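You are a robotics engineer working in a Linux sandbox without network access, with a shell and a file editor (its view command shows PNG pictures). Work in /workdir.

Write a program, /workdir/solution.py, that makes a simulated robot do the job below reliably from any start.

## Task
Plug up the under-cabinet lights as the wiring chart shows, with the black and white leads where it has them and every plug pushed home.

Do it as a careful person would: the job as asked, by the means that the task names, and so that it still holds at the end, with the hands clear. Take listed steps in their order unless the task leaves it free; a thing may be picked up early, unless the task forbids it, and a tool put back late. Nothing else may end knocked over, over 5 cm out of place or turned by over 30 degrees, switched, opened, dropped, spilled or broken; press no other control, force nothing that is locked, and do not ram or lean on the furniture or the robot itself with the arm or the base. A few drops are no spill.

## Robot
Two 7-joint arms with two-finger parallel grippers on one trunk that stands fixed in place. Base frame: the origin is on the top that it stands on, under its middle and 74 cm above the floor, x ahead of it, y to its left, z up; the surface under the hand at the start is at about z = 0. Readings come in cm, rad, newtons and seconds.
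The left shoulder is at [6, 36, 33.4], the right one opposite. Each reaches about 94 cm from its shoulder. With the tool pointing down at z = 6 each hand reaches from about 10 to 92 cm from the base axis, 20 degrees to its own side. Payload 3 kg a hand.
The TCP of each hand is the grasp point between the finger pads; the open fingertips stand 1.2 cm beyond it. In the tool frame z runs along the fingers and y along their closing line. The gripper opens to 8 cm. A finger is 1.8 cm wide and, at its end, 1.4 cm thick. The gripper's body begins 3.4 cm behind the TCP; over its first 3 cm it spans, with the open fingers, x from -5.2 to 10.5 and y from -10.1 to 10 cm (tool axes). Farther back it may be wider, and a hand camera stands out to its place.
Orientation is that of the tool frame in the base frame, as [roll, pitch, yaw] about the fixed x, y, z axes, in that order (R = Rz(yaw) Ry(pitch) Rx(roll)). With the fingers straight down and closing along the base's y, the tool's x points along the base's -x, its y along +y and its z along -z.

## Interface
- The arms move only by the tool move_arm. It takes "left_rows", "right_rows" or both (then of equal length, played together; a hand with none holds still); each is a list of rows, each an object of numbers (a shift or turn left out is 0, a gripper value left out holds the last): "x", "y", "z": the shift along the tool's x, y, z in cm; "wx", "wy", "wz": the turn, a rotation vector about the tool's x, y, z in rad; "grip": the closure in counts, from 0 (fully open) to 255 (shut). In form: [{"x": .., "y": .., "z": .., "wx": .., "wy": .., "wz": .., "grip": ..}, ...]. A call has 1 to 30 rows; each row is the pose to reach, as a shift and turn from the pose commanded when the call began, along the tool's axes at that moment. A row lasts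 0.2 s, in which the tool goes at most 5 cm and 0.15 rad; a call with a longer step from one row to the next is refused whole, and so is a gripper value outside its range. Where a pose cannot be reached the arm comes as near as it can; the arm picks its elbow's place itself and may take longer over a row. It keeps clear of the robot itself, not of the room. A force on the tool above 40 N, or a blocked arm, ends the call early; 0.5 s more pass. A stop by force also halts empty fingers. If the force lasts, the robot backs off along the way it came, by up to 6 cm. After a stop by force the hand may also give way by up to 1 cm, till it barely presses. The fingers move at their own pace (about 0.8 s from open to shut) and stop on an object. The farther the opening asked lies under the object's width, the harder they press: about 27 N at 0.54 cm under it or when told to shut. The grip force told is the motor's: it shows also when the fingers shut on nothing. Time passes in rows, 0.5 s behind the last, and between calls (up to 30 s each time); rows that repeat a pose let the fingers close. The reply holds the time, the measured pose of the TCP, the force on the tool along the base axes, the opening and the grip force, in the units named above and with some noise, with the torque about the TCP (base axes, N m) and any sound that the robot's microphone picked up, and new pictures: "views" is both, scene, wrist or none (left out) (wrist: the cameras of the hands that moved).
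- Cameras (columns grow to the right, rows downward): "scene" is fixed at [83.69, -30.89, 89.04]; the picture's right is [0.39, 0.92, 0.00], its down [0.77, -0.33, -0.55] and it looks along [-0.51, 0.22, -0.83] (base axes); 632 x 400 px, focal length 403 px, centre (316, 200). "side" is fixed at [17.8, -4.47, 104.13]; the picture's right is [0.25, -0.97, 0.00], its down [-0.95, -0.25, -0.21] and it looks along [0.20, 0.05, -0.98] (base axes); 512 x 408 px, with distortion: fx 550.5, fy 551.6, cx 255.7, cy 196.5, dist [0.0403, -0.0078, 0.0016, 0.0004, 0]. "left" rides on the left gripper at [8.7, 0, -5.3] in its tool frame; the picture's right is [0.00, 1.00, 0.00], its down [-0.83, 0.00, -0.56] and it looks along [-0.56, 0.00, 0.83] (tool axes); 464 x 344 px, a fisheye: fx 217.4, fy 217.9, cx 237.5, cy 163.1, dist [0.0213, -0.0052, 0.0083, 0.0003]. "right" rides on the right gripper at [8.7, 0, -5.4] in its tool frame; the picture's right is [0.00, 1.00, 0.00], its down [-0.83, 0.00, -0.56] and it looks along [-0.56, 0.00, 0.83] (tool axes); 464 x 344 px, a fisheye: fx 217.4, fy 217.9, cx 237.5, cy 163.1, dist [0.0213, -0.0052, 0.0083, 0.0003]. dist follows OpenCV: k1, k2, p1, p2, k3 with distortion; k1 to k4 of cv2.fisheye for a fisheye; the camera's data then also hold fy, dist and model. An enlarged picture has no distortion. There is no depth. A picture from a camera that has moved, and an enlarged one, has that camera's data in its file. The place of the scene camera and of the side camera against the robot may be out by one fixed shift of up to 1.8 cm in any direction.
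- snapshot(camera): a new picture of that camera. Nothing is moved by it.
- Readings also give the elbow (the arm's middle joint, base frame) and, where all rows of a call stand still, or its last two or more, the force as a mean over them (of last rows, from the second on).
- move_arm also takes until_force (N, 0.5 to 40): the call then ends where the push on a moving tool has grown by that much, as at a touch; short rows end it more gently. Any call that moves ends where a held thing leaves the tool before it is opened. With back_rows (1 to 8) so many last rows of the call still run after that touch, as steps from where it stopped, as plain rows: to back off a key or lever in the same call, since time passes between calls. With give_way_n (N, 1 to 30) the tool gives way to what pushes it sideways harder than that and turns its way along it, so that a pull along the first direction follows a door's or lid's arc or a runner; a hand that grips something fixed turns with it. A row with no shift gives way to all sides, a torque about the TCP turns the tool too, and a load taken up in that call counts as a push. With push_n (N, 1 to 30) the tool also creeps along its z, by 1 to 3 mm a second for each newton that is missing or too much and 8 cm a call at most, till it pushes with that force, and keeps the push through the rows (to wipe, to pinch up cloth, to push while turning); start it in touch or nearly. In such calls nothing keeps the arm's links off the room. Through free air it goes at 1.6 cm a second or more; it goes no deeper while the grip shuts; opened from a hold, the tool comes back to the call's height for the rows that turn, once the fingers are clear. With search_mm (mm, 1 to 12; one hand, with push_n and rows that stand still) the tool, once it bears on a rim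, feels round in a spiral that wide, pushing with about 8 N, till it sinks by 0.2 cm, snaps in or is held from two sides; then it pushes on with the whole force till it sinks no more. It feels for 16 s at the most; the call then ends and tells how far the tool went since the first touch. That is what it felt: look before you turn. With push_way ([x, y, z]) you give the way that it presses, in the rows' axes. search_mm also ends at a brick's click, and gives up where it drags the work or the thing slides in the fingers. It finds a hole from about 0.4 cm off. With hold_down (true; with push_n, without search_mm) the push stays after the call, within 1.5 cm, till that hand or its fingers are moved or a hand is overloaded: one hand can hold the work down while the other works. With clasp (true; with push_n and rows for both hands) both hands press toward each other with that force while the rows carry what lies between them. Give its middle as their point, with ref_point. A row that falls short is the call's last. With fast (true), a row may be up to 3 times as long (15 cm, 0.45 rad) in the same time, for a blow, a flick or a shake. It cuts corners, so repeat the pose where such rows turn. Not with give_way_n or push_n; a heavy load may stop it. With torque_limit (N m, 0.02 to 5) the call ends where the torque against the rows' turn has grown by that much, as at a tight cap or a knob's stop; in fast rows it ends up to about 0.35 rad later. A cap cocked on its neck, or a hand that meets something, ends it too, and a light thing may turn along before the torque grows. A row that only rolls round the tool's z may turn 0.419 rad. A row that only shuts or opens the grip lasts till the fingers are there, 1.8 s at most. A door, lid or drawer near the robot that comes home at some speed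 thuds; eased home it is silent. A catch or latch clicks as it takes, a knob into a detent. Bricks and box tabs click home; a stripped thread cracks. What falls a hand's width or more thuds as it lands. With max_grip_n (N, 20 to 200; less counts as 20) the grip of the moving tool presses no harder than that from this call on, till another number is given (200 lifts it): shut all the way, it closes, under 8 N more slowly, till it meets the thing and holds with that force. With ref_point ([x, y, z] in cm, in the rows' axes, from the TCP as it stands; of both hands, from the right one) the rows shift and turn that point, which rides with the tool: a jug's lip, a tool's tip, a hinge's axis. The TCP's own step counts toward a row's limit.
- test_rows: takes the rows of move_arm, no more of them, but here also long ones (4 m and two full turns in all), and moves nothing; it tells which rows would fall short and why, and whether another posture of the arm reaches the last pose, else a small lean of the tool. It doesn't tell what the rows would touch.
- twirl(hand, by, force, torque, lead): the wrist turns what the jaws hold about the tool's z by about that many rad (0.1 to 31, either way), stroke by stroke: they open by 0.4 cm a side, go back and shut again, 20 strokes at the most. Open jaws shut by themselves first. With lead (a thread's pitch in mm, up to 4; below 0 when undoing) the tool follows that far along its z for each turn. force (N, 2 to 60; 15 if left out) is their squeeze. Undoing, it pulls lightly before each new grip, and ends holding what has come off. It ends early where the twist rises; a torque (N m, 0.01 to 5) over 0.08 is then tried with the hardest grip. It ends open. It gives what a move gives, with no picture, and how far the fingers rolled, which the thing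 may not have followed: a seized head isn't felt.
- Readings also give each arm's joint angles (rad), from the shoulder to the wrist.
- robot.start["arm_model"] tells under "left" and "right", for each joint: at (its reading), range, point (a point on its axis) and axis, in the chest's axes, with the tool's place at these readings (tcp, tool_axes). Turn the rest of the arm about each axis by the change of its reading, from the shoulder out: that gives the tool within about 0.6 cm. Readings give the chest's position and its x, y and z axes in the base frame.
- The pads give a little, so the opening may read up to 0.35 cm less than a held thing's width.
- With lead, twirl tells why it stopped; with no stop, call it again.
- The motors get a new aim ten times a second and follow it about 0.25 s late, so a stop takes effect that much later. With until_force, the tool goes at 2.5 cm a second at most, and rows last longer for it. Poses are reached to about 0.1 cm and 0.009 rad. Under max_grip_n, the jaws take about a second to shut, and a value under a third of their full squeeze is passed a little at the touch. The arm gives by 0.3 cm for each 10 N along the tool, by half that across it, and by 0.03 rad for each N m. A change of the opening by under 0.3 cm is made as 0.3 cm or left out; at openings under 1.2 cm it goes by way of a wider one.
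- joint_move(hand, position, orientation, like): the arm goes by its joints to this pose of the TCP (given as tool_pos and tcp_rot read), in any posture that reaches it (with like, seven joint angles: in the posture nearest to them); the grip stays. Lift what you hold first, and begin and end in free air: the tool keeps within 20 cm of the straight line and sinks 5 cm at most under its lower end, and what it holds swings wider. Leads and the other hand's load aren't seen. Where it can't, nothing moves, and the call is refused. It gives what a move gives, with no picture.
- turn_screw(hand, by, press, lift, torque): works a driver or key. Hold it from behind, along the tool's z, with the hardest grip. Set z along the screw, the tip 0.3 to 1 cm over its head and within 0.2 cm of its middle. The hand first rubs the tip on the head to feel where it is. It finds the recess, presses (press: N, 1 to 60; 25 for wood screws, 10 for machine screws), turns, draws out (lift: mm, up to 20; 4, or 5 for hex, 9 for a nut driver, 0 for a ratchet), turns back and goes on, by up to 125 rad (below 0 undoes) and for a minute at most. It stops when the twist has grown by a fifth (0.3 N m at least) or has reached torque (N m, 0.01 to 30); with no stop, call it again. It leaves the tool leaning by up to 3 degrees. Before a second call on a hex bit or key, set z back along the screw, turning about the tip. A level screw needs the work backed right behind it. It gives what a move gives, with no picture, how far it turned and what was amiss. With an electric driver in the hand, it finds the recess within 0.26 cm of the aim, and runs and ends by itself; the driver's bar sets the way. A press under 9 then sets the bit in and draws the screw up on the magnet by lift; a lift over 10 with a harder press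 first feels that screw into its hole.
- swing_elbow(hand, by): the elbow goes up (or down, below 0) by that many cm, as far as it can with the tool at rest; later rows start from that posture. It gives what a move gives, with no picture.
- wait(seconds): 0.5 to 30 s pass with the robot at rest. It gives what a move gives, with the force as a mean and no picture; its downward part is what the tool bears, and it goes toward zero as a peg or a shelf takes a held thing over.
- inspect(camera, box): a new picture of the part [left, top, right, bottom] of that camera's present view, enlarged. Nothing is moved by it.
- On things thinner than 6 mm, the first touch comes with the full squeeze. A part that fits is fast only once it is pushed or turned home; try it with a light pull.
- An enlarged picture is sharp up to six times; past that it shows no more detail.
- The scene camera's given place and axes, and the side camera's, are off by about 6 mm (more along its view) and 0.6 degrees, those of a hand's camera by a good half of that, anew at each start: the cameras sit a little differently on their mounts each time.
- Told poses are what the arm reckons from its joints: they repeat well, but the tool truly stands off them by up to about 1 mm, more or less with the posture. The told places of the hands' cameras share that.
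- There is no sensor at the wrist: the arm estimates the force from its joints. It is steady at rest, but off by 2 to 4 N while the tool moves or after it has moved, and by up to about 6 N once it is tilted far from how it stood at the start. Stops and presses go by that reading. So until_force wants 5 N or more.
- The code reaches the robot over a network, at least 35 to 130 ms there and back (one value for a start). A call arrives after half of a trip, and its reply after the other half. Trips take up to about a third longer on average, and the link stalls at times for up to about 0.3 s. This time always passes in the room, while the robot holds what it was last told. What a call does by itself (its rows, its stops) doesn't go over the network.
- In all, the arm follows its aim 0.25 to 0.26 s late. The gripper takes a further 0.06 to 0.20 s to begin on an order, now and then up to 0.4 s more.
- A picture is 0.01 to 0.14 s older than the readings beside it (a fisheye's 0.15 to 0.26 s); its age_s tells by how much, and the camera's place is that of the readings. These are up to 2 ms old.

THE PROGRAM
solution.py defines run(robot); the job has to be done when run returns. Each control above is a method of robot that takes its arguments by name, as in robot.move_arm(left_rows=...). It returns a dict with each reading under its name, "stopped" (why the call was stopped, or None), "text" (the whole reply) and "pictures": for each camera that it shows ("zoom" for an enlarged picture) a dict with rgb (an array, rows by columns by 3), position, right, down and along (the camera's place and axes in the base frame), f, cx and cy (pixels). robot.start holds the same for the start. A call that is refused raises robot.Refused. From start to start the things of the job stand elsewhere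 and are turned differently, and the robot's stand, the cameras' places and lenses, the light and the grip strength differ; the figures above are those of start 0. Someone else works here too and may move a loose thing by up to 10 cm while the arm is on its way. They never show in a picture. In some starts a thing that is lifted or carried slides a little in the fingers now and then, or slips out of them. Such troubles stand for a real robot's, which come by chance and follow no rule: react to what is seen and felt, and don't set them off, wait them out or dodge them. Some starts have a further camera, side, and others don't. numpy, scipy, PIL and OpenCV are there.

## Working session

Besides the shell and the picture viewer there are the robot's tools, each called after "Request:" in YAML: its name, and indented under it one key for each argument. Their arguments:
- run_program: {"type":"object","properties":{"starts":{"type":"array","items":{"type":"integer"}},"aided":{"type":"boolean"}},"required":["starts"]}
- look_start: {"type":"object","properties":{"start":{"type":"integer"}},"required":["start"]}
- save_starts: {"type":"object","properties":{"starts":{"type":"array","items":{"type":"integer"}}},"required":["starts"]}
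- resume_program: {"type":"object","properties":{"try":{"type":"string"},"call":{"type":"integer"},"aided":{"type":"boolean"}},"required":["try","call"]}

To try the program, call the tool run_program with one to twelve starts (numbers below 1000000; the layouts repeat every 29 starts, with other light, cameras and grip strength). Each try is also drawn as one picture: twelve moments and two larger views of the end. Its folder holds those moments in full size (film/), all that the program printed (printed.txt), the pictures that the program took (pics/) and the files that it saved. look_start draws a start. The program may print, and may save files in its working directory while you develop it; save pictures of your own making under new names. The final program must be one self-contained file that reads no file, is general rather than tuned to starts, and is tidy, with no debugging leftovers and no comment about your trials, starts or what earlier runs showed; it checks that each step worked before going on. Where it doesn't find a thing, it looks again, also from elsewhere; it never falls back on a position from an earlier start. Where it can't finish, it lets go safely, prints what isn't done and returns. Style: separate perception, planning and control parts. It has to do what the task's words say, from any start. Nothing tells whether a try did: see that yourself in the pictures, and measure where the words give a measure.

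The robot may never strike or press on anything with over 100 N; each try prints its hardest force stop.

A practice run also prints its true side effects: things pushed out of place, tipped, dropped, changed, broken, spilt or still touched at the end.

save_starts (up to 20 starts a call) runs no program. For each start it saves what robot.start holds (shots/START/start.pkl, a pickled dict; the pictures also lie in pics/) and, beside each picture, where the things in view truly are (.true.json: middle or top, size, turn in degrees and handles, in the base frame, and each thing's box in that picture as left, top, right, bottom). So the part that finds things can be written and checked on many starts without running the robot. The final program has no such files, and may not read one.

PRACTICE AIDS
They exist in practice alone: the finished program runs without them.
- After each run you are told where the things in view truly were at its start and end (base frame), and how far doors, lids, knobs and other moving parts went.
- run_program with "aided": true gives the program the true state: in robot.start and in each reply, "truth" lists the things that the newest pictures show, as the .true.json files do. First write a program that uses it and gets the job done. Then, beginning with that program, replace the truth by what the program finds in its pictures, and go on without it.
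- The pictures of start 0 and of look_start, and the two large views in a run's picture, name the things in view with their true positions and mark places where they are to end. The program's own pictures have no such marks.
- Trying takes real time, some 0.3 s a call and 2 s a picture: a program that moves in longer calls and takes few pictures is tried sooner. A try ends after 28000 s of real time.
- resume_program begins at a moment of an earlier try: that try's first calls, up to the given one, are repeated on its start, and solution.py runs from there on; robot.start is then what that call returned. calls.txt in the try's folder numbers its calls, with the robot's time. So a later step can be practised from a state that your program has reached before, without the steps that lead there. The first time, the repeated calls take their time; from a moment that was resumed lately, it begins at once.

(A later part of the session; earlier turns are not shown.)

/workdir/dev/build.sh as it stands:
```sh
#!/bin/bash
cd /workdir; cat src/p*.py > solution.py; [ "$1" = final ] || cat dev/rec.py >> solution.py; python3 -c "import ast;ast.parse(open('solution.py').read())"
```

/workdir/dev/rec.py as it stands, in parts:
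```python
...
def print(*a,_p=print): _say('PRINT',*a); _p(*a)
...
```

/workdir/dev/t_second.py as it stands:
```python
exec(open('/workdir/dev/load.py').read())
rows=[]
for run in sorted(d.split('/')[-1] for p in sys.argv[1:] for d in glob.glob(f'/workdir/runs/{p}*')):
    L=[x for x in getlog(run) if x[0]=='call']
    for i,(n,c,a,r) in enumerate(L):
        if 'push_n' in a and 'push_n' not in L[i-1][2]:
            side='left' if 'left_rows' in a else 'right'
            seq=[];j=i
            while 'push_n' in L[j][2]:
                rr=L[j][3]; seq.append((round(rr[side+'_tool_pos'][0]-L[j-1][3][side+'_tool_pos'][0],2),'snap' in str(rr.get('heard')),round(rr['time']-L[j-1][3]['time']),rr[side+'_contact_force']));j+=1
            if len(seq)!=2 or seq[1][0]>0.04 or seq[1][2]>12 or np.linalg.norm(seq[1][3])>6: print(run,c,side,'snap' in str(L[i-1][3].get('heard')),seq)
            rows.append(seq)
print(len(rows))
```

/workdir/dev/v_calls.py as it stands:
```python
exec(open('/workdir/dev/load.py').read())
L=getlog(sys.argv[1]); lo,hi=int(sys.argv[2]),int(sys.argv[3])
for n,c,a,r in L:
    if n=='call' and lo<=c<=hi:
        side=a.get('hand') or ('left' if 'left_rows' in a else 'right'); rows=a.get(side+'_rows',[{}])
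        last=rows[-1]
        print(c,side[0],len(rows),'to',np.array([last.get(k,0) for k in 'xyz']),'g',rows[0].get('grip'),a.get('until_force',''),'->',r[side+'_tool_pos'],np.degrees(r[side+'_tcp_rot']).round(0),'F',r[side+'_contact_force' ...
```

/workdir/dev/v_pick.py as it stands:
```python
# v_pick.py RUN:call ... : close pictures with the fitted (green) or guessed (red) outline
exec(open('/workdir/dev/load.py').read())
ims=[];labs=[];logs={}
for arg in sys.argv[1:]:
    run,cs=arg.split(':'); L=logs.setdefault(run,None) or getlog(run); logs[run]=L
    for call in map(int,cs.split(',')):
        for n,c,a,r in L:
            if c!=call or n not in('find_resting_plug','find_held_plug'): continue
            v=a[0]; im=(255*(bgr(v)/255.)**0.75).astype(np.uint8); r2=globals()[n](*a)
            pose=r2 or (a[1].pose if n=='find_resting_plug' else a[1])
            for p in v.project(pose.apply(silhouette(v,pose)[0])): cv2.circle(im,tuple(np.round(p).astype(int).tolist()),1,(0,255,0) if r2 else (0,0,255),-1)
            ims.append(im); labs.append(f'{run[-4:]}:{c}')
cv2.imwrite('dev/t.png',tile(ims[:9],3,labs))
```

```bash
cd /workdir && cut -c1-220 runs/026_start145/log.txt | grep -v "^leads" | tail -75
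```

```text
mouth [48.55 17.98  3.46] [-0.1  -0.   -0.04]
143 held_plug [ 0.01  0.   -0.01] [-0.1  0.   0.1]
mouth [48.52 17.98  3.45] [-0.13  0.   -0.05]
  call 146 left stopped: it sank and bears again, or is held from two sides; the commanded pose heard: snap [47.02, 18.02, 4.3] F [-2.4, 0.3, -1.0] gap 1.23 [0.61, 0.03, 0.02]
  call 147 left stopped: it sank and bears again, or is held from two sides; the commanded pose heard: None [47.02, 18.03, 4.31] F [-2.8, 0.1, -1.0] gap 1.23 [0.0, 0.01, 0.01]
== call 154 step SPLITTER C white right [ 43.9  -27.07] yaw 0 clash 0.0 pitch 0.0 cost 0.32
157 resting_plug [-0.61  0.56  0.  ] [0.  0.  3.1]
163 held_plug [-0.04  0.   -0.04] [ 0.   1.1 -0.4]
mouth [ 48.37 -12.68   3.45] [-0.13  0.04 -0.05]
165 held_plug [ 0.02  0.   -0.01] [0.1 0.5 0.3]
mouth [ 48.33 -12.64   3.43] [-0.17  0.08 -0.07]
  call 167 right stopped: the force on the tool changed by as much as was asked; the commanded p heard: None [46.13, -12.61, 4.21] F [-0.4, 0.9, -1.1] gap 1.23
  call 168 right stopped: it sank and bears again, or is held from two sides; the commanded pose heard: snap [46.8, -12.57, 4.26] F [-2.3, -0.1, -1.9] gap 1.23 [0.56, 0.01, 0.03]
  call 169 right stopped: it sank and bears again, or is held from two sides; the commanded pose heard: None [46.83, -12.59, 4.28] F [-1.4, -0.4, -2.3] gap 1.23 [0.02, -0.02, 0.02]
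== call 176 step LIGHT BAR IN white right [ 44.   -33.37] yaw -35 clash 0.0 pitch 0.0 cost -0.16
178 resting_plug [-0.32  0.03  0.  ] [0.  0.  3.7]
184 held_plug [0.04 0.   0.  ] [-0.   0.8 -0.2]
mouth [ 48.3  -29.39   3.45] [-0.12  0.13 -0.05]
186 held_plug [-0. -0. -0.] [ 0.  -0.2  0.2]
mouth [ 48.29 -29.39   3.45] [-0.13  0.13 -0.05]
  call 189 right stopped: it sank and bears again, or is held from two sides; the commanded pose heard: snap [46.57, -29.39, 4.42] F [-2.6, 0.6, -2.0] gap 1.23 [0.66, -0.05, 0.01]
  call 190 right stopped: it sank and bears again, or is held from two sides; the commanded pose heard: None [46.58, -29.38, 4.43] F [-1.9, 0.8, -2.1] gap 1.23 [0.01, 0.02, 0.01]
== call 197 step DIMMER IN black left [29.8  20.43] yaw 15 clash 0.0 pitch 0.0 cost 0.43
200 resting_plug [ 0.08 -0.07  0.  ] [ 0.   0.  -3.4]
206 held_plug [0.03 0.04 0.02] [-0.1 -0.8 -0.9]
mouth [48.56 22.96  3.46] [-0.12 -0.02 -0.04]
208 held_plug [-0.03  0.03 -0.05] [0.1 1.7 1. ]
mouth [48.53 22.97  3.45] [-0.15 -0.01 -0.05]
  call 210 left stopped: the force on the tool changed by as much as was asked; the commanded p heard: None [46.25, 22.95, 4.48] F [-1.0, -1.0, -0.8] gap 1.32
  call 211 left stopped: None heard: None [46.39, 22.88, 4.4] F [-7.3, -0.3, -2.6] gap 1.38 [0.09, -0.05, -0.09]
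  call 212 left stopped: None heard: None [46.43, 22.93, 4.26] F [-7.3, -1.5, -1.6] gap 1.38 [0.05, 0.04, -0.14]
  call 213 left stopped: None heard: None [46.44, 22.94, 4.15] F [-7.4, -2.6, -0.7] gap 1.35 [0.02, 0.02, -0.11]
  call 214 left stopped: it sank and bears again, or is held from two sides; the commanded pose heard: snap [46.83, 23.04, 3.84] F [6.8, -0.6, -2.6] gap 1.23 [0.35, 0.09, -0.33]
== call 221 step SUPPLY OUT black right [29.2  29.23] yaw 75 clash 0.0 pitch 0.0 cost 1.03 DRAG 0.0 0.0 [ 5.   -0.02]
224 resting_plug [0.05 0.43 0.  ] [ 0.   0.  -0.2]
  call 239 unwind right [0.916, -0.079, -0.162, 1.634, 0.339, 1.937, 0.82] [34.05, 0.15, 53.3] 601.8
== call 239 step SUPPLY OUT black left [35.2  29.83] yaw 35 clash 0.0 pitch 0.0 cost -0.43
242 resting_plug [ 0.02 -0.2   0.  ] [ 0.   0.  -1.6]
roll 0.08
248 held_plug [-0.05  0.   -0.05] [-0.   0.8 -0. ]
mouth [48.6  31.46  3.46] [-0.11 -0.02 -0.04]
250 held_plug [ 0.01 -0.   -0.01] [-0.  -0.2 -0. ]
mouth [48.55 31.48  3.44] [-0.17  0.   -0.06]
  call 252 left stopped: the force on the tool changed by as much as was asked; the commanded p heard: None [46.38, 31.41, 4.27] F [0.0, 1.5, -0.1] gap 1.23
  call 253 left stopped: it sank and bears again, or is held from two sides; the commanded pose heard: snap [47.04, 31.48, 4.33] F [-1.0, 1.4, -1.7] gap 1.23 [0.61, 0.06, 0.02]
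  call 254 left stopped: it sank and bears again, or is held from two sides; the commanded pose heard: None [47.05, 31.5, 4.34] F [-1.3, 1.3, -1.7] gap 1.23 [0.01, 0.01, 0.01]
== call 261 step PUCK 1 white left [44.7   4.83] yaw -15 clash 0.0 pitch 0.0 cost 1.48
263 resting_plug [-0.4   0.06  0.  ] [ 0.   0.  -1.6]
269 held_plug [ 0.01 -0.01 -0.01] [-0.5  1.1 -0.4]
mouth [48.54 10.01  3.48] [-0.07  0.03 -0.02]
271 held_plug [ 0.01  0.   -0.  ] [-0.4  0.8  0.1]
mouth [48.49 10.    3.46] [-0.12  0.02 -0.04]
  call 274 left stopped: it sank and bears again, or is held from two sides; the commanded pose heard: snap [46.92, 10.0, 4.46] F [-1.5, 0.1, -1.0] gap 1.23 [0.75, 0.01, 0.03]
  call 275 left stopped: it sank and bears again, or is held from two sides; the commanded pose heard: None [46.93, 10.0, 4.47] F [-1.5, 1.0, -1.0] gap 1.23 [0.0, 0.0, 0.01]
== call 282 step SPLITTER IN black left [36.8   3.43] yaw -105 clash 0.0 pitch 0.0 cost -0.41
284 resting_plug [-0.13 -0.38  0.  ] [0.  0.  0.1]
290 held_plug [-0.05  0.   -0.05] [ 0.   1.  -0.5]
mouth [48.5   1.69  3.48] [-0.06  0.01 -0.02]
292 held_plug [ 0.01 -0.   -0.01] [-0.   0.3  0. ]
mouth [48.46  1.68  3.46] [-0.11  0.   -0.04]
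  call 295 left stopped: it sank and bears again, or is held from two sides; the commanded pose heard: snap [46.85, 1.67, 4.28] F [-2.6, 1.2, -0.7] gap 1.23 [0.68, -0.03, 0.0]
  call 296 left stopped: it sank and bears again, or is held from two sides; the commanded pose heard: None [46.88, 1.67, 4.31] F [-1.7, 1.3, 0.1] gap 1.23 [0.02, 0.01, 0.02]
301 resting_plug [0.05 0.02 0.  ] [ 0.  0. -2.]
303 resting_plug [-0.04  0.01  0.  ] [0. 0. 0.]
305 resting_plug [ 0.06 -0.05  0.  ] [0. 0. 1.]
307 resting_plug [ 0.03 -0.02  0.  ] [ 0.   0.  -0.1]
309 resting_plug [ 0.13 -0.03  0.  ] [ 0.  0. -0.]
313 resting_plug [ 0.04 -0.03  0.  ] [0.  0.  0.7]
315 resting_plug [-0.01 -0.02  0.  ] [0.  0.  0.6]
317 resting_plug [0.03 0.03 0.  ] [0.  0.  0.6]
319 resting_plug [-0.03 -0.02  0.  ] [0.  0.  0.5]
321 resting_plug [ 0.06 -0.    0.  ] [0.  0.  0.1]
323 resting_plug [ 0.08 -0.01  0.  ] [ 0.   0.  -0.3]
325 resting_plug [ 0.05 -0.01  0.  ] [0.  0.  1.1]
PRINT Every plug is home.
```

```bash
cd /workdir && python3 dev/t_second.py 026; cat runs/026_start*/printed.txt | sort | uniq -c; diff -q solution.py dev/sol_025.py
```

```text
026_start141 40 left False [(0.47, False, 7, [6.9, -0.3, -1.2]), (0.15, True, 2, [1.0, -0.4, 0.8]), (0.03, False, 17, [-4.7, -2.3, -3.8])]
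026_start141 126 right False [(0.46, False, 6, [1.9, 1.3, -1.7]), (0.31, True, 8, [-1.4, -0.4, -1.1]), (0.01, False, 5, [-2.4, -0.4, -1.2])]
026_start141 170 left False [(0.71, True, 8, [0.1, -1.2, 0.0]), (0.0, False, 14, [-0.8, -1.5, -0.2])]
026_start141 191 left False [(0.68, True, 8, [-1.7, 0.3, -0.5]), (-0.02, False, 17, [-2.2, -7.5, -4.5])]
026_start141 212 left False [(0.73, True, 7, [-1.1, -0.7, -0.1]), (0.02, False, 13, [-0.9, -0.5, -1.1])]
026_start142 126 left False [(0.84, True, 4, [-3.8, 2.5, 0.4]), (0.02, False, 5, [-5.6, 1.8, -3.7])]
026_start145 60 right False [(0.39, False, 8, [-0.7, 0.3, -1.7]), (0.41, True, 9, [-0.5, -0.6, -2.4]), (0.02, False, 7, [-0.7, -1.1, -0.7])]
026_start145 211 left False [(0.14, False, 17, [-7.3, -0.3, -2.6]), (0.04, False, 17, [-7.3, -1.5, -1.6]), (0.01, False, 17, [-7.4, -2.6, -0.7]), (0.39, True, 12, [6.8, -0.6, -2.6])]
026_start151 249 right False [(0.43, False, 6, [-2.1, 2.8, -0.3]), (0.48, True, 8, [-1.9, 2.9, -0.6]), (0.02, False, 7, [-2.2, 3.0, -0.3])]
144
     12 Every plug is home.
```

```bash
cd /workdir
python3 dev/v_calls.py 026_start141 36 44; python3 dev/v_calls.py 026_start141 188 194
cat > solution.py <<'E'
import numpy as np
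def run(robot):
    def show(tag,r):
        z=robot.inspect(camera='left',box=[200,130,280,210])
        y=r['left_tool_pos'][1]
        t=[x for x in z['truth'] if 'plug' in x['name'] and abs(x['centre'][1]-y)<1 and x['centre'][2]>2]
        print(tag,r['left_tool_pos'],r['left_contact_force'],r.get('heard') or '',t[0]['centre'] if t else None,(r.get('stopped') or '')[:30])
    show('start',robot.start)
    c=0
    for step in [0.1]*4+[0.05]*14+[-0.1]*3+[-0.05]*14:
        c+=step
        r=robot.move_arm(left_rows=[{'x':-step}]*4)
        show('%.2f'%c,r)
E
```

```text
36 l 17 to [-6.05 -0.01  2.82] g None 8.0 -> [44.32, 16.97, 4.28] [-180.    0.  180.] F [-0.7, -0.5, -0.5] gap 1.22 t 67.1 J   
38 l 6 to [-1.2  -0.01 -0.  ] g None 6.0 -> [45.49, 16.94, 4.25] [-180.    0.  180.] F [0.2, -0.2, -1.3] gap 1.22 t 69.0 J   
39 l 8 to [-1.13  0.02 -0.03] g None 6.0 -> [46.4, 16.95, 4.24] [-180.    1.  180.] F [1.3, -0.7, -0.3] gap 1.22 t 71.4 J  stopped in row 8 (left hand): the force  
40 l 2 to [0 0 0] g None  -> [46.87, 17.02, 4.29] [180.  -0. 178.] F [6.9, -0.3, -1.2] gap 1.22 t 78.2 J  stopped in row 2 (left hand): it sank an 
41 l 2 to [0 0 0] g None  -> [47.02, 17.01, 4.31] [180.  -1. 178.] F [1.0, -0.4, 0.8] gap 1.22 t 80.6 J  stopped in row 2 (left hand): it sank an snap
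42 l 2 to [0 0 0] g None  -> [47.05, 16.93, 4.36] [ 179.   -1. -180.] F [-4.7, -2.3, -3.8] gap 1.22 t 97.8 J   
43 l 2 to [0 0 0] g 185  -> [47.06, 16.92, 4.36] [ 179.   -1. -180.] F [1.1, -0.8, 0.7] gap 2.21 t 99.8 J   
44 l 3 to [ 0.06  0.04 -3.  ] g None  -> [47.3, 17.03, 7.53] [ 179.   -1. -180.] F [1.0, -0.1, 0.4] gap 2.21 t 101.0 J   
189 l 6 to [-1.1  -0.04 -0.03] g None 6.0 -> [45.3, -9.44, 4.27] [-180.    1. -180.] F [-0.3, -0.4, 0.3] gap 1.22 t 456.2 J   
190 l 8 to [-1.17  0.02  0.01] g None 6.0 -> [46.29, -9.46, 4.21] [ 180.    1. -180.] F [-0.3, -0.5, -0.4] gap 1.22 t 458.7 J  stopped in row 8 (left hand): the force  
191 l 2 to [0 0 0] g None  -> [46.97, -9.44, 4.28] [180.  -1. 179.] F [-1.7, 0.3, -0.5] gap 1.22 t 467.0 J  stopped in row 2 (left hand): it sank an snap
192 l 2 to [0 0 0] g None  -> [46.95, -9.5, 4.31] [ 177.   -1. -180.] F [-2.2, -7.5, -4.5] gap 1.22 t 484.2 J   
193 l 2 to [0 0 0] g 185  -> [46.95, -9.51, 4.3] [ 177.   -1. -180.] F [0.8, -0.3, 0.4] gap 2.21 t 485.8 J   
194 l 5 to [ 0.04  0.14 -3.  ] g None  -> [47.17, -9.24, 7.53] [ 177.   -1. -179.] F [-0.2, -0.3, 0.2] gap 2.21 t 487.3 J   
```

Request:
resume_program:
  try: "runs/026_start141"
  call: 39
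  aided: true

```text
start 141: the program ran to its end; ended at 122 s after 71 calls; force stops 0; side effects: ul plug2b is still touched; picture: runs/027_start141/film.png
truly, at the start (base frame, cm): black lead middle [23.0, 55.3, 0.3]; black plug middle [34.2, 52.3, 0.7], turned -123.0 degrees; black plug middle [30.5, 46.4, 0.7], turned -123.0 degrees; black lead middle [28.4, 37.0, 0.3]; black plug middle [39.9, 38.8, 0.7], turned -98.0 degrees; black plug middle [38.9, 31.9, 0.7], turned -98.0 degrees; white lead middle [32.2, 24.6, 0.3]; white plug middle [43.7, 26.4, 0.7], turned -98.0 degrees; white plug middle [42.7, 19.5, 0.7], turned -98.0 degrees; white lead middle [28.5, 13.6, 0.3]; white plug middle [39.9, 11.3, 0.7], turned -119.0 degrees; white plug middle [36.5, 5.2, 0.7], turned -119.0 degrees; white lead middle [21.1, 0.4, 0.3]; white plug middle [32.5, -2.0, 0.7], turned -120.0 degrees; white plug middle [29.0, -8.1, 0.7], turned -120.0 degrees; white lead middle [20.9, -15.8, 0.3]
truly, at the end (base frame, cm): black lead middle [23.0, 55.3, 0.3]; black plug middle [34.2, 52.3, 0.7], turned -123.0 degrees; black plug middle [30.5, 46.4, 0.7], turned -123.0 degrees; black lead middle [28.4, 37.0, 0.3]; black plug middle [39.9, 38.8, 0.7], turned -98.0 degrees; black plug middle [38.9, 31.9, 0.7], turned -98.0 degrees; white lead middle [34.5, 21.4, 1.0]; white plug middle [43.7, 26.4, 0.7], turned -98.0 degrees; white plug middle [46.9, 16.9, 3.5], turned -90.0 degrees; white lead middle [28.5, 13.6, 0.3]; white plug middle [39.9, 11.3, 0.7], turned -119.0 degrees; white plug middle [36.5, 5.2, 0.7], turned -119.0 degrees; white lead middle [21.1, 0.4, 0.3]; white plug middle [32.5, -2.0, 0.7], turned -120.0 degrees; white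 plug middle [29.0, -8.1, 0.7], turned -120.0 degrees; white lead middle [20.9, -15.8, 0.3]
start [46.39, 16.95, 4.25] [1.3, -0.7, -0.3]  [46.4, 16.9, 3.5] stopped in row 8 (left hand): 
0.10 [46.39, 16.95, 4.26] [0.6, -1.4, -3.0]  [46.4, 16.9, 3.5] 
0.20 [46.39, 16.95, 4.26] [-3.6, -0.8, -1.8]  [46.4, 16.9, 3.5] 
0.30 [46.39, 16.95, 4.27] [-5.7, -2.2, -1.3]  [46.4, 16.9, 3.5] 
0.40 [46.4, 16.94, 4.27] [-6.9, -0.1, -0.3]  [46.4, 16.9, 3.5] 
0.45 [46.44, 16.95, 4.27] [-8.5, -1.4, 0.1]  [46.5, 16.9, 3.5] 
0.50 [46.44, 16.95, 4.27] [-8.5, -1.4, 0.2]  [46.5, 16.9, 3.5] 
0.55 [46.49, 16.96, 4.27] [-9.9, 0.3, 1.4]  [46.5, 16.9, 3.5] 
0.60 [46.49, 16.96, 4.27] [-9.8, 0.3, 1.4]  [46.5, 16.9, 3.5] 
0.65 [46.53, 16.97, 4.27] [-11.7, -0.5, 2.1]  [46.5, 16.9, 3.5] 
0.70 [46.53, 16.97, 4.27] [-11.6, -0.6, 2.0]  [46.6, 16.9, 3.5] 
0.75 [46.53, 16.97, 4.27] [-12.6, -0.8, 2.4]  [46.6, 16.9, 3.5] 
0.80 [46.6, 16.96, 4.27] [-13.2, -1.1, 2.6]  [46.6, 16.9, 3.5] 
0.85 [46.6, 16.96, 4.27] [-13.2, -1.0, 2.5]  [46.6, 16.9, 3.5] 
0.90 [46.63, 16.95, 4.27] [-16.8, -0.2, 4.0]  [46.6, 16.9, 3.5] 
0.95 [46.63, 16.95, 4.27] [-16.8, -0.2, 3.9]  [46.6, 16.9, 3.5] 
1.00 [46.63, 16.95, 4.27] [-17.4, -0.1, 4.1]  [46.6, 16.9, 3.5] 
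1.05 [46.9, 16.96, 4.27] [-14.1, 0.5, 1.9] snap [46.9, 16.9, 3.5] 
1.10 [46.9, 16.96, 4.27] [-14.0, 0.5, 1.9]  [46.9, 16.9, 3.5] 
1.00 [46.9, 16.96, 4.27] [-12.2, 1.1, 1.2]  [46.9, 16.9, 3.5] 
0.90 [46.9, 16.96, 4.27] [-8.1, 0.4, -0.3]  [46.9, 16.9, 3.5] 
0.80 [46.9, 16.97, 4.27] [-6.1, -1.8, -1.1]  [46.9, 16.9, 3.5] 
0.75 [46.9, 16.96, 4.26] [-4.1, -0.4, -1.6]  [46.9, 16.9, 3.5] 
0.70 [46.9, 16.96, 4.26] [-4.0, -0.3, -1.7]  [46.9, 16.9, 3.5] 
0.65 [46.9, 16.96, 4.26] [-0.1, -0.8, -3.5]  [46.9, 16.9, 3.5] 
0.60 [46.9, 16.96, 4.26] [-0.1, -0.8, -3.5]  [46.9, 16.9, 3.5] 
0.55 [46.9, 16.96, 4.26] [-0.1, -0.7, -3.4]  [46.9, 16.9, 3.5] 
0.50 [46.9, 16.97, 4.26] [4.0, -1.3, -4.9]  [46.9, 16.9, 3.5] 
0.45 [46.9, 16.97, 4.26] [4.0, -1.3, -4.8]  [46.9, 16.9, 3.5] 
0.40 [46.9, 16.96, 4.26] [6.2, -0.1, -5.4]  [46.9, 16.9, 3.5] 
0.35 [46.9, 16.96, 4.26] [6.1, -0.1, -5.4]  [46.9, 16.9, 3.5] 
0.30 [46.9, 16.97, 4.26] [8.0, -2.1, -6.3]  [46.9, 16.9, 3.5] 
0.25 [46.89, 16.96, 4.26] [10.2, -0.9, -6.8]  [46.9, 16.9, 3.5] 
0.20 [46.89, 16.96, 4.26] [10.3, -1.0, -6.6]  [46.9, 16.9, 3.5] 
0.15 [46.85, 16.97, 4.26] [12.7, -1.5, -7.4]  [46.9, 16.9, 3.5] 
0.10 [46.85, 16.97, 4.26] [12.7, -1.4, -7.5]  [46.9, 16.9, 3.5]
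```

```bash
cd /workdir && cat > solution.py <<'E'
import numpy as np
def run(robot):
    def show(tag,r):
        z=robot.inspect(camera='left',box=[200,130,280,210])
        y=r['left_tool_pos'][1]
        t=[x for x in z['truth'] if 'plug' in x['name'] and abs(x['centre'][1]-y)<1 and x['centre'][2]>2]
        print(tag,r['left_tool_pos'],np.degrees(r['left_tcp_rot']).round(1),r['left_contact_force'],r.get('heard') or '',t[0]['centre'] if t else None,(r.get('stopped') or '')[:30])
    c=0
    for step in [0.9]+[0.1]*10+[-0.3]*4+[-0.1]*9:
        c+=step
        r=robot.move_arm(left_rows=[{'x':-step}]*4)
        show('%.2f'%c,r)
E
```

```text
(no output)
```

Request:
resume_program:
  try: "runs/026_start141"
  call: 39
  aided: true

```text
start 141: the program ran to its end; ended at 106 s after 48 calls; force stops 0; side effects: ul plug2b is still touched; picture: runs/028_start141/film.png
truly, at the start (base frame, cm): black lead middle [23.0, 55.3, 0.3]; black plug middle [34.2, 52.3, 0.7], turned -123.0 degrees; black plug middle [30.5, 46.4, 0.7], turned -123.0 degrees; black lead middle [28.4, 37.0, 0.3]; black plug middle [39.9, 38.8, 0.7], turned -98.0 degrees; black plug middle [38.9, 31.9, 0.7], turned -98.0 degrees; white lead middle [32.2, 24.6, 0.3]; white plug middle [43.7, 26.4, 0.7], turned -98.0 degrees; white plug middle [42.7, 19.5, 0.7], turned -98.0 degrees; white lead middle [28.5, 13.6, 0.3]; white plug middle [39.9, 11.3, 0.7], turned -119.0 degrees; white plug middle [36.5, 5.2, 0.7], turned -119.0 degrees; white lead middle [21.1, 0.4, 0.3]; white plug middle [32.5, -2.0, 0.7], turned -120.0 degrees; white plug middle [29.0, -8.1, 0.7], turned -120.0 degrees; white lead middle [20.9, -15.8, 0.3]
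truly, at the end (base frame, cm): black lead middle [23.0, 55.3, 0.3]; black plug middle [34.2, 52.3, 0.7], turned -123.0 degrees; black plug middle [30.5, 46.4, 0.7], turned -123.0 degrees; black lead middle [28.4, 37.0, 0.3]; black plug middle [39.9, 38.8, 0.7], turned -98.0 degrees; black plug middle [38.9, 31.9, 0.7], turned -98.0 degrees; white lead middle [34.0, 21.3, 1.0]; white plug middle [43.7, 26.4, 0.7], turned -96.0 degrees; white plug middle [46.1, 16.9, 3.6], turned -90.0 degrees; white lead middle [28.5, 13.5, 0.3]; white plug middle [39.9, 11.3, 0.7], turned -119.0 degrees; white plug middle [36.5, 5.2, 0.7], turned -119.0 degrees; white lead middle [21.1, 0.4, 0.3]; white plug middle [32.5, -2.0, 0.7], turned -120.0 degrees; white plug middle [29.0, -8.1, 0.7], turned -120.0 degrees; white lead middle [20.9, -15.8, 0.3]
0.90 [46.59, 16.97, 4.27] [1.799e+02 1.000e-01 1.797e+02] [-14.3, 0.5, 3.3]  [46.6, 16.9, 3.5] 
1.00 [46.59, 16.97, 4.28] [1.799e+02 1.000e-01 1.796e+02] [-15.9, 0.2, 3.6]  [46.6, 16.9, 3.5] 
1.10 [46.87, 16.94, 4.25] [179.9   0.2 179.7] [-13.8, 0.7, 2.8]  [46.9, 16.9, 3.5] 
1.20 [46.96, 16.96, 4.28] [179.9   0.2 179.6] [-14.9, 0.0, 2.8] snap [47.0, 16.9, 3.5] 
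1.30 [47.03, 16.95, 4.27] [1.799e+02 1.000e-01 1.797e+02] [-16.5, -0.2, 3.1]  [47.1, 16.9, 3.5] 
1.40 [47.04, 16.95, 4.28] [179.9   0.  179.7] [-18.2, -0.1, 3.8]  [47.1, 16.9, 3.5] 
1.50 [47.04, 16.95, 4.28] [ 1.799e+02 -1.000e-01  1.797e+02] [-22.2, 0.7, 5.3]  [47.1, 16.9, 3.5] 
1.60 [47.04, 16.95, 4.28] [ 1.799e+02 -1.000e-01  1.797e+02] [-24.4, -0.9, 5.8]  [47.1, 16.9, 3.5] 
1.70 [47.04, 16.95, 4.28] [179.8  -0.2 179.7] [-28.5, -0.2, 7.3]  [47.1, 16.9, 3.5] 
1.80 [47.04, 16.94, 4.28] [179.8  -0.2 179.7] [-28.4, -0.2, 7.2]  [47.1, 16.9, 3.5] 
1.90 [47.05, 16.94, 4.28] [179.8  -0.3 179.7] [-32.4, 0.4, 8.6]  [47.1, 16.9, 3.5] 
1.60 [47.05, 16.94, 4.28] [179.8  -0.2 179.7] [-24.1, -0.9, 5.8]  [47.1, 16.9, 3.5] 
1.30 [47.05, 16.94, 4.28] [ 1.799e+02 -1.000e-01  1.798e+02] [-18.0, -0.2, 3.8]  [47.1, 16.9, 3.5] 
1.00 [47.04, 16.94, 4.27] [180.    0.2 179.8] [-7.7, 0.1, 0.4]  [47.1, 16.9, 3.5] 
0.70 [47.03, 16.94, 4.26] [-179.9    0.5  179.8] [-0.7, -1.3, -3.6]  [47.1, 16.9, 3.5] 
0.60 [47.03, 16.95, 4.26] [-179.8    0.7  179.8] [3.2, -2.0, -5.0]  [47.1, 16.9, 3.5] 
0.50 [47.03, 16.95, 4.26] [-179.8    0.8  179.8] [5.3, -0.5, -5.6]  [47.1, 16.9, 3.5] 
0.40 [47.02, 16.95, 4.25] [-179.8    0.8  179.7] [7.0, -2.5, -6.4]  [47.1, 16.9, 3.5] 
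0.30 [47.02, 16.95, 4.25] [-179.8    0.9  179.8] [9.2, -1.4, -7.0]  [47.1, 16.9, 3.5] 
0.20 [46.98, 16.95, 4.25] [-179.7    0.9  179.8] [12.1, -2.3, -7.9]  [47.0, 16.9, 3.5] 
0.10 [46.85, 16.94, 4.26] [-179.7    0.9  179.8] [12.2, -1.9, -7.8]  [46.9, 16.9, 3.5] 
0.00 [46.72, 16.97, 4.26] [-179.7    0.9  179.8] [12.3, -1.9, -7.8]  [46.8, 16.9, 3.5] 
-0.10 [46.2, 16.95, 4.35] [-179.9    0.7  179.7] [0.8, -0.6, -0.5] pop [46.2, 16.9, 3.6] 
-0.20 [46.06, 16.96, 4.35] [-179.9    0.7  179.7] [-0.1, -0.5, -0.2]  [46.1, 16.9, 3.6]
```

```bash
cd /workdir
cat > dev/x_push.py <<'E'
import numpy as np
np.set_printoptions(suppress=True)
def run(robot):
    s=[k for k in('left','right') if robot.start[k+'_finger_gap']<1.7][0]
    def show(tag,r):
        z=robot.inspect(camera=s,box=[150,110,330,290])
        y=r[s+'_tool_pos'][1]
        t=[x for x in z['truth'] if 'plug' in x['name'] and abs(x['centre'][1]-y)<1 and x['centre'][2]>2]
        print(tag,r['time'],r[s+'_tool_pos'],np.degrees(r[s+'_tcp_rot']).round(1),r[s+'_contact_force'],r[s+'_finger_gap'],r.get('heard') or '',[(x['centre'],x['yaw'],x['tilt']) for x in t],(r.get('stopped') or '')[:60])
    mv=lambda rows,**k: robot.move_arm(**{s+'_rows':rows},**k)
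    show('start',robot.start)
    show('plain',mv([{}]*8,push_n=30,push_way=[-1,0,0]))
    show('rest',mv([{}]*3))
    show('rows',mv([{'x':-0.1*i} for i in range(1,19)],until_force=32))
    show('rest',mv([{}]*3))
    show('give',mv([{}]*12,push_n=30,push_way=[-1,0,0],give_way_n=4))
    show('open',mv([{'grip':185},{}]))
E
cp dev/x_push.py solution.py; python3 dev/v_pick.py 026_start145:200,206,208,303
```

```text
(no output)
```

View /workdir/dev/t.png

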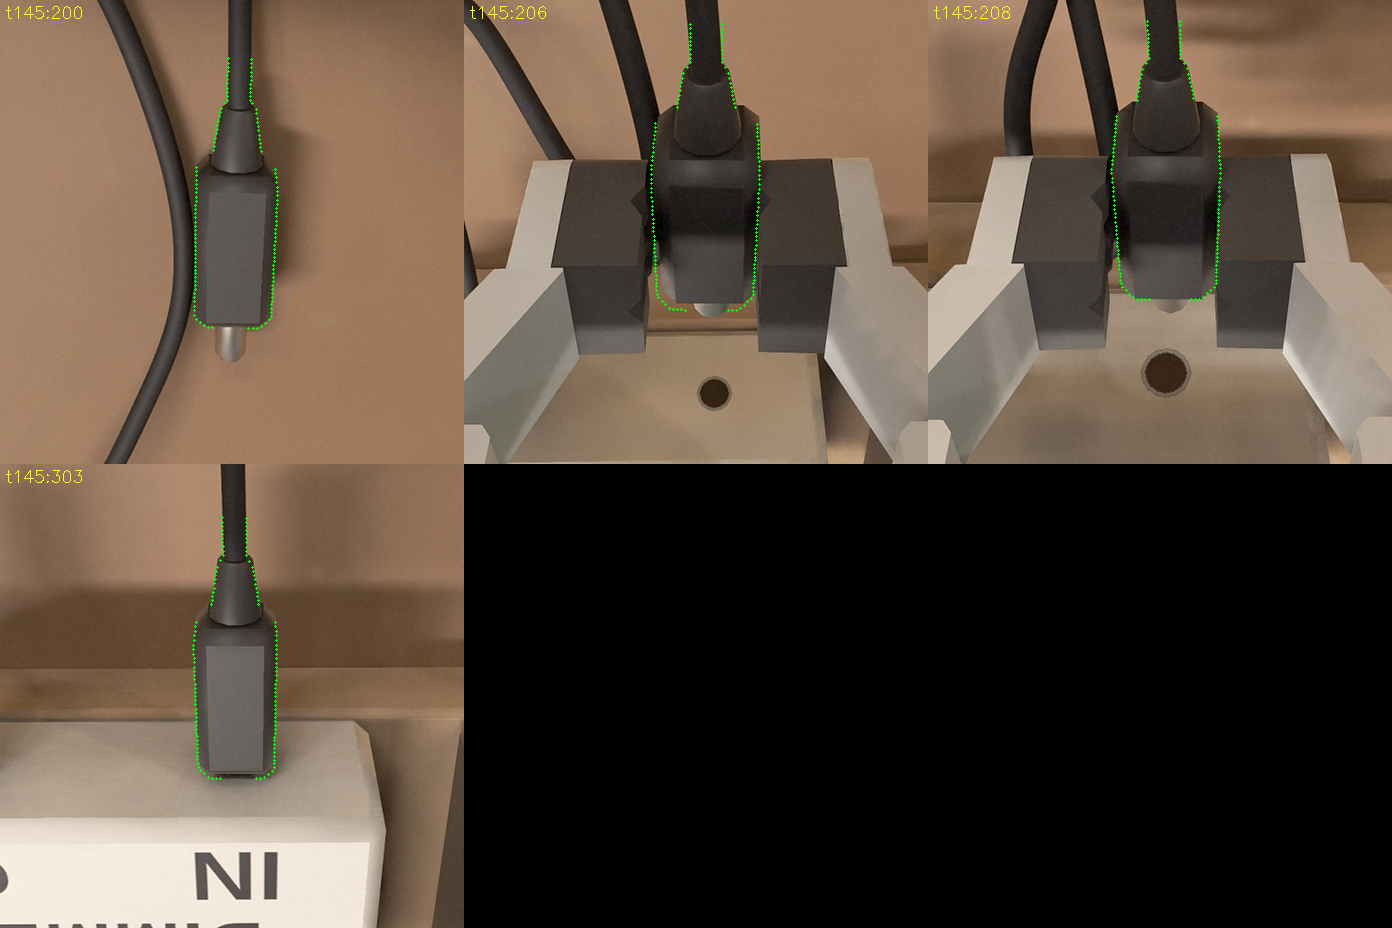

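Request:
resume_program:
  try: "runs/026_start145"
  call: 214
  aided: true

```text
start 145: the program ran to its end; ended at 569 s after 13 calls; force stops 1, the hardest at 43 N; side effects: none; picture: runs/029_start145/film.png
truly, at the start (base frame, cm): black lead middle [18.3, 21.7, 0.3]; black plug middle [28.5, 27.3, 0.7], turned -79.0 degrees; black plug middle [29.8, 20.4, 0.7], turned -79.0 degrees; black lead middle [24.9, 7.6, 0.3]; black plug middle [34.4, 14.3, 0.7], turned -73.0 degrees; black plug middle [36.5, 7.6, 0.7], turned -73.0 degrees; white lead middle [32.6, 6.9, 0.3]; white plug middle [43.9, 5.1, 0.7], turned -116.0 degrees; white plug middle [40.8, -1.2, 0.7], turned -116.0 degrees; white lead middle [29.7, -18.8, 0.3]; white plug middle [40.2, -13.6, 0.7], turned -81.0 degrees; white plug middle [41.2, -20.6, 0.7], turned -81.0 degrees; white lead middle [32.5, -30.7, 0.3]; white plug middle [43.4, -26.6, 0.7], turned -87.0 degrees; white plug middle [43.7, -33.6, 0.7], turned -87.0 degrees; white lead middle [29.3, -46.1, 0.3]
truly, at the end (base frame, cm): black lead middle [32.9, 18.5, 1.0]; black plug middle [29.0, 29.4, 0.7], turned -15.0 degrees; black plug middle [47.1, 23.0, 3.5], turned -90.0 degrees; black lead middle [40.4, 17.9, 1.3]; black plug middle [47.1, 18.0, 3.5], turned -90.0 degrees; black plug middle [36.5, 3.7, 0.7], turned 165.0 degrees; white lead middle [35.1, 1.8, 1.2]; white plug middle [44.3, 5.0, 0.8], turned -106.0 degrees; white plug middle [47.1, -3.1, 3.5], turned -90.0 degrees; white lead middle [36.4, -14.6, 1.6]; white plug middle [47.1, -7.9, 3.5], turned -90.0 degrees; white plug middle [47.1, -21.0, 3.5], turned -90.0 degrees; white lead middle [36.7, -21.0, 1.8]; white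 plug middle [47.1, -12.7, 3.5], turned -90.0 degrees; white plug middle [47.1, -29.5, 3.5], turned -90.0 degrees; white lead middle [36.2, -42.0, 1.7]
start 556.4 [46.8, 23.01, 3.83] [179.8  -0.4 179.2] [6.8, -0.6, -2.6] 1.23 snap [([46.9, 23.0, 3.5], -91.0, 91)] stopped in row 2 (left hand): it sank and bears again, or is
plain 558.7 [46.99, 23.01, 3.81] [179.5  -1.4 179.2] [-29.2, -0.3, 10.7] 1.23  [([47.1, 23.0, 3.5], -90.0, 91)] 
rest 560.0 [46.99, 23.01, 3.81] [179.5  -1.4 179.2] [-29.1, -0.4, 10.8] 1.23  [([47.1, 23.0, 3.5], -90.0, 91)] 
rows 562.6 [47.48, 23.01, 3.71] [179.4  -1.4 179.6] [-1.5, 0.2, 0.9] 1.23  [([47.1, 23.0, 3.5], -90.0, 90)] stopped in row 9 (left hand): the force on the tool passed i
rest 563.9 [47.48, 23.01, 3.71] [179.3  -1.4 179.6] [-0.2, 0.0, 1.0] 1.23  [([47.1, 23.0, 3.5], -90.0, 90)] 
give 567.0 [47.51, 23.0, 3.7] [179.1  -1.2 180. ] [-29.7, 1.8, 3.0] 1.23  [([47.1, 23.0, 3.5], -90.0, 90)] 
open 568.8 [47.5, 23.0, 3.7] [179.1  -1.1 180. ] [0.0, 0.6, 0.8] 2.25  [([47.1, 23.0, 3.5], -90.0, 90)]
```

Request:
resume_program:
  try: "runs/025_start135"
  call: 232
  aided: true

```text
start 135: the program ran to its end; ended at 543 s after 13 calls; force stops 1, the hardest at 42 N; side effects: none; picture: runs/030_start135/film.png
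truly, at the start (base frame, cm): black lead middle [30.0, 52.3, 0.3]; black plug middle [41.6, 52.1, 0.7], turned -109.0 degrees; black plug middle [39.4, 45.4, 0.7], turned -109.0 degrees; black lead middle [33.0, 32.1, 0.3]; black plug middle [44.1, 35.6, 0.7], turned -90.0 degrees; black plug middle [44.0, 28.6, 0.7], turned -90.0 degrees; white lead middle [32.3, 22.1, 0.3]; white plug middle [43.8, 23.4, 0.7], turned -101.0 degrees; white plug middle [42.5, 16.5, 0.7], turned -101.0 degrees; white lead middle [26.9, 0.4, 0.3]; white plug middle [37.3, 5.9, 0.7], turned -70.0 degrees; white plug middle [38.1, -0.7, 0.7], turned -79.0 degrees; white lead middle [29.2, -10.2, 0.3]; white plug middle [40.0, -6.4, 0.7], turned -84.0 degrees; white plug middle [40.5, -13.4, 0.7], turned -89.0 degrees; white lead middle [19.4, -11.7, 0.3]
truly, at the end (base frame, cm): black lead middle [36.2, 47.0, 1.8]; black plug middle [47.1, 51.5, 3.6], turned -90.0 degrees; black plug middle [47.1, 43.0, 3.5], turned -90.0 degrees; black lead middle [34.7, 34.2, 1.1]; black plug middle [47.1, 38.0, 3.6], turned -90.0 degrees; black plug middle [44.0, 28.6, 0.7], turned -90.0 degrees; white lead middle [34.6, 20.1, 1.0]; white plug middle [43.8, 23.4, 0.7], turned -101.0 degrees; white plug middle [47.1, 16.9, 3.5], turned -91.0 degrees; white lead middle [36.4, 5.4, 1.7]; white plug middle [47.1, 12.1, 3.5], turned -90.0 degrees; white plug middle [47.1, -1.0, 3.5], turned -90.0 degrees; white lead middle [36.7, -1.2, 1.8]; white plug middle [47.1, 7.3, 3.5], turned -90.0 degrees; white plug middle [47.1, -9.5, 3.6], turned -90.0 degrees; white lead middle [36.1, -22.9, 1.8]
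start 531.4 [46.66, -17.48, 4.39] [-179.5    0.5 -180. ] [-2.5, -0.1, -1.9] 1.22  [] stopped in row 2 (right hand): it sank and bears again, or i
plain 533.6 [46.68, -17.48, 4.41] [-179.1   -0.2 -179.7] [-31.1, 0.2, 7.7] 1.22  [] 
rest 534.9 [46.68, -17.48, 4.41] [-179.1   -0.2 -179.7] [-30.8, 0.1, 7.6] 1.22  [] 
rows 536.7 [46.77, -17.48, 4.39] [-179.1   -0.2 -179.6] [-1.8, 0.4, -2.1] 1.22  [] stopped in row 6 (right hand): the force on the tool passed 
rest 537.9 [46.77, -17.48, 4.39] [-179.1   -0.2 -179.6] [-1.4, 0.3, -2.3] 1.22  [] 
give 541.0 [46.78, -17.48, 4.4] [-178.8   -0.7 -179.4] [-31.4, -0.2, 0.7] 1.22  [] 
open 542.6 [46.78, -17.49, 4.39] [-178.7   -0.7 -179.4] [-0.7, 0.4, -2.2] 2.21  []
```

Request:
resume_program:
  try: "runs/023_start125"
  call: 244
  aided: true

```text
start 125: the program ran to its end; ended at 544 s after 13 calls; force stops 1, the hardest at 47 N; side effects: none; picture: runs/031_start125/film.png
truly, at the start (base frame, cm): black lead middle [24.5, 43.2, 0.3]; black plug middle [34.8, 48.5, 0.7], turned -80.0 degrees; black plug middle [36.0, 41.6, 0.7], turned -80.0 degrees; black lead middle [31.7, 29.9, 0.3]; black plug middle [43.3, 29.6, 0.7], turned -109.0 degrees; black plug middle [41.0, 23.0, 0.7], turned -109.0 degrees; white lead middle [27.8, 10.8, 0.3]; white plug middle [37.9, 16.6, 0.7], turned -78.0 degrees; white plug middle [39.4, 9.7, 0.7], turned -78.0 degrees; white lead middle [31.1, -0.4, 0.3]; white plug middle [41.7, 4.4, 0.7], turned -83.0 degrees; white plug middle [42.5, -2.6, 0.7], turned -83.0 degrees; white lead middle [25.2, -11.5, 0.3]; white plug middle [36.8, -10.1, 0.7], turned -101.0 degrees; white plug middle [35.5, -17.0, 0.7], turned -101.0 degrees; white lead middle [28.5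, -34.4, 0.3]
truly, at the end (base frame, cm): black lead middle [36.2, 42.0, 1.7]; black plug middle [47.1, 46.5, 3.5], turned -90.0 degrees; black plug middle [47.1, 38.0, 3.5], turned -90.0 degrees; black lead middle [36.6, 25.0, 1.7]; black plug middle [47.1, 33.0, 3.5], turned -90.0 degrees; black plug middle [47.1, 16.7, 3.5], turned -90.0 degrees; white lead middle [33.4, 20.8, 1.0]; white plug middle [47.1, 25.0, 3.5], turned -90.0 degrees; white plug middle [39.5, 10.0, 0.7], turned -114.0 degrees; white lead middle [36.4, 0.4, 1.7]; white plug middle [47.1, 7.1, 3.5], turned -90.0 degrees; white plug middle [47.1, -6.0, 3.5], turned -90.0 degrees; white lead middle [36.7, -6.0, 1.8]; white plug middle [47.1, 2.3, 3.5], turned -90.0 degrees; white plug middle [47.1, -14.5, 3.5], turned -90.0 degrees; white lead middle [33.9, -24.7, 1.0]
start 532.2 [46.76, 24.94, 4.23] [-179.8    0.7 -178.1] [4.2, -0.3, -0.6] 1.21 snap [([46.9, 24.9, 3.5], -88.0, 90)] stopped in row 2 (left hand): it sank and bears again, or is
plain 534.6 [46.94, 24.98, 4.25] [ 179.9   -0.5 -178.6] [-29.2, -0.3, 11.2] 1.21  [([47.1, 25.0, 3.5], -89.0, 90)] 
rest 536.0 [46.94, 24.98, 4.25] [ 179.9   -0.5 -178.6] [-29.1, -0.3, 11.2] 1.21  [([47.1, 25.0, 3.5], -89.0, 90)] 
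rows 537.8 [47.08, 24.99, 4.22] [ 179.8   -0.9 -178.7] [0.9, 0.5, 1.3] 1.21  [([47.1, 25.0, 3.5], -89.0, 90)] stopped in row 5 (left hand): the force on the tool passed i
rest 539.2 [47.08, 24.99, 4.22] [ 179.8   -0.9 -178.7] [1.2, 0.3, 1.2] 1.21  [([47.1, 25.0, 3.5], -89.0, 90)] 
give 542.4 [47.11, 25.01, 4.23] [ 179.5   -2.  -179.8] [-29.0, -2.6, 4.6] 1.21  [([47.1, 25.0, 3.5], -90.0, 90)] 
open 544.2 [47.1, 25.02, 4.22] [ 179.5   -1.9 -179.8] [1.4, -1.3, 0.9] 2.22  [([47.1, 25.0, 3.5], -90.0, 90)]
```

```bash
cd /workdir && ls runs/030_start135/pics runs/030_start135/film | head -50; cat > solution.py <<'E'
import numpy as np, cv2
from scipy.spatial.transform import Rotation as R
np.set_printoptions(suppress=True)
def run(robot):
    mv=lambda rows,**k: robot.move_arm(right_rows=rows,**k)
    ims=[robot.inspect(camera='right',box=[170,130,310,270])['pictures']['zoom']['rgb']]
    mv([{'grip':185},{}])
    mv([{'z':-2},{'z':-4},{'z':-6}])
    ims.append(robot.inspect(camera='right',box=[190,110,290,210])['pictures']['zoom']['rgb'])
    n=12
    r=mv([{'x':-1.8*i/n,'y':-0.0,'z':-6*0,'wz':-1.5*i/n} for i in range(1,n+1)]+3*[{'x':-1.8,'wz':-1.5}])
    print(r['right_tool_pos'],np.degrees(r['right_tcp_rot']))
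    ims.append(robot.inspect(camera='right',box=[190,110,290,210])['pictures']['zoom']['rgb'])
    cv2.imwrite('three.png',np.hstack(ims)[...,::-1])
E
```

```text
runs/030_start135/film:
00_0s.png
01_25s.png
02_60s.png
03_78s.png
04_108s.png
05_143s.png
06_192s.png
07_241s.png
08_310s.png
09_364s.png
10_456s.png
11_543s.png

runs/030_start135/pics:
274_zoom.json
274_zoom.png
277_zoom.json
277_zoom.png
279_zoom.json
279_zoom.png
281_zoom.json
281_zoom.png
283_zoom.json
283_zoom.png
285_zoom.json
285_zoom.png
287_zoom.json
287_zoom.png
```

Request:
resume_program:
  try: "runs/025_start135"
  call: 232

```text
start 135: the program ran to its end; ended at 538 s after 6 calls; force stops 0; side effects: none; picture: runs/032_start135/film.png
truly, at the start (base frame, cm): black lead middle [30.0, 52.3, 0.3]; black plug middle [41.6, 52.1, 0.7], turned -109.0 degrees; black plug middle [39.4, 45.4, 0.7], turned -109.0 degrees; black lead middle [33.0, 32.1, 0.3]; black plug middle [44.1, 35.6, 0.7], turned -90.0 degrees; black plug middle [44.0, 28.6, 0.7], turned -90.0 degrees; white lead middle [32.3, 22.1, 0.3]; white plug middle [43.8, 23.4, 0.7], turned -101.0 degrees; white plug middle [42.5, 16.5, 0.7], turned -101.0 degrees; white lead middle [26.9, 0.4, 0.3]; white plug middle [37.3, 5.9, 0.7], turned -70.0 degrees; white plug middle [38.1, -0.7, 0.7], turned -79.0 degrees; white lead middle [29.2, -10.2, 0.3]; white plug middle [40.0, -6.4, 0.7], turned -84.0 degrees; white plug middle [40.5, -13.4, 0.7], turned -89.0 degrees; white lead middle [19.4, -11.7, 0.3]
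truly, at the end (base frame, cm): black lead middle [36.2, 47.0, 1.8]; black plug middle [47.1, 51.5, 3.6], turned -90.0 degrees; black plug middle [47.1, 43.0, 3.5], turned -90.0 degrees; black lead middle [34.7, 34.2, 1.1]; black plug middle [47.1, 38.0, 3.6], turned -90.0 degrees; black plug middle [44.0, 28.6, 0.7], turned -90.0 degrees; white lead middle [34.6, 20.1, 1.0]; white plug middle [43.8, 23.4, 0.7], turned -101.0 degrees; white plug middle [47.1, 16.9, 3.5], turned -91.0 degrees; white lead middle [36.4, 5.4, 1.7]; white plug middle [47.1, 12.1, 3.5], turned -90.0 degrees; white plug middle [47.1, -1.0, 3.5], turned -90.0 degrees; white lead middle [36.7, -1.2, 1.8]; white plug middle [47.1, 7.3, 3.5], turned -90.0 degrees; white plug middle [47.1, -9.5, 3.6], turned -90.0 degrees; white lead middle [36.1, -22.9, 1.9]
[48.42, -17.45, 10.42] [-179.39308566   -0.2864789   -93.90778262]
```

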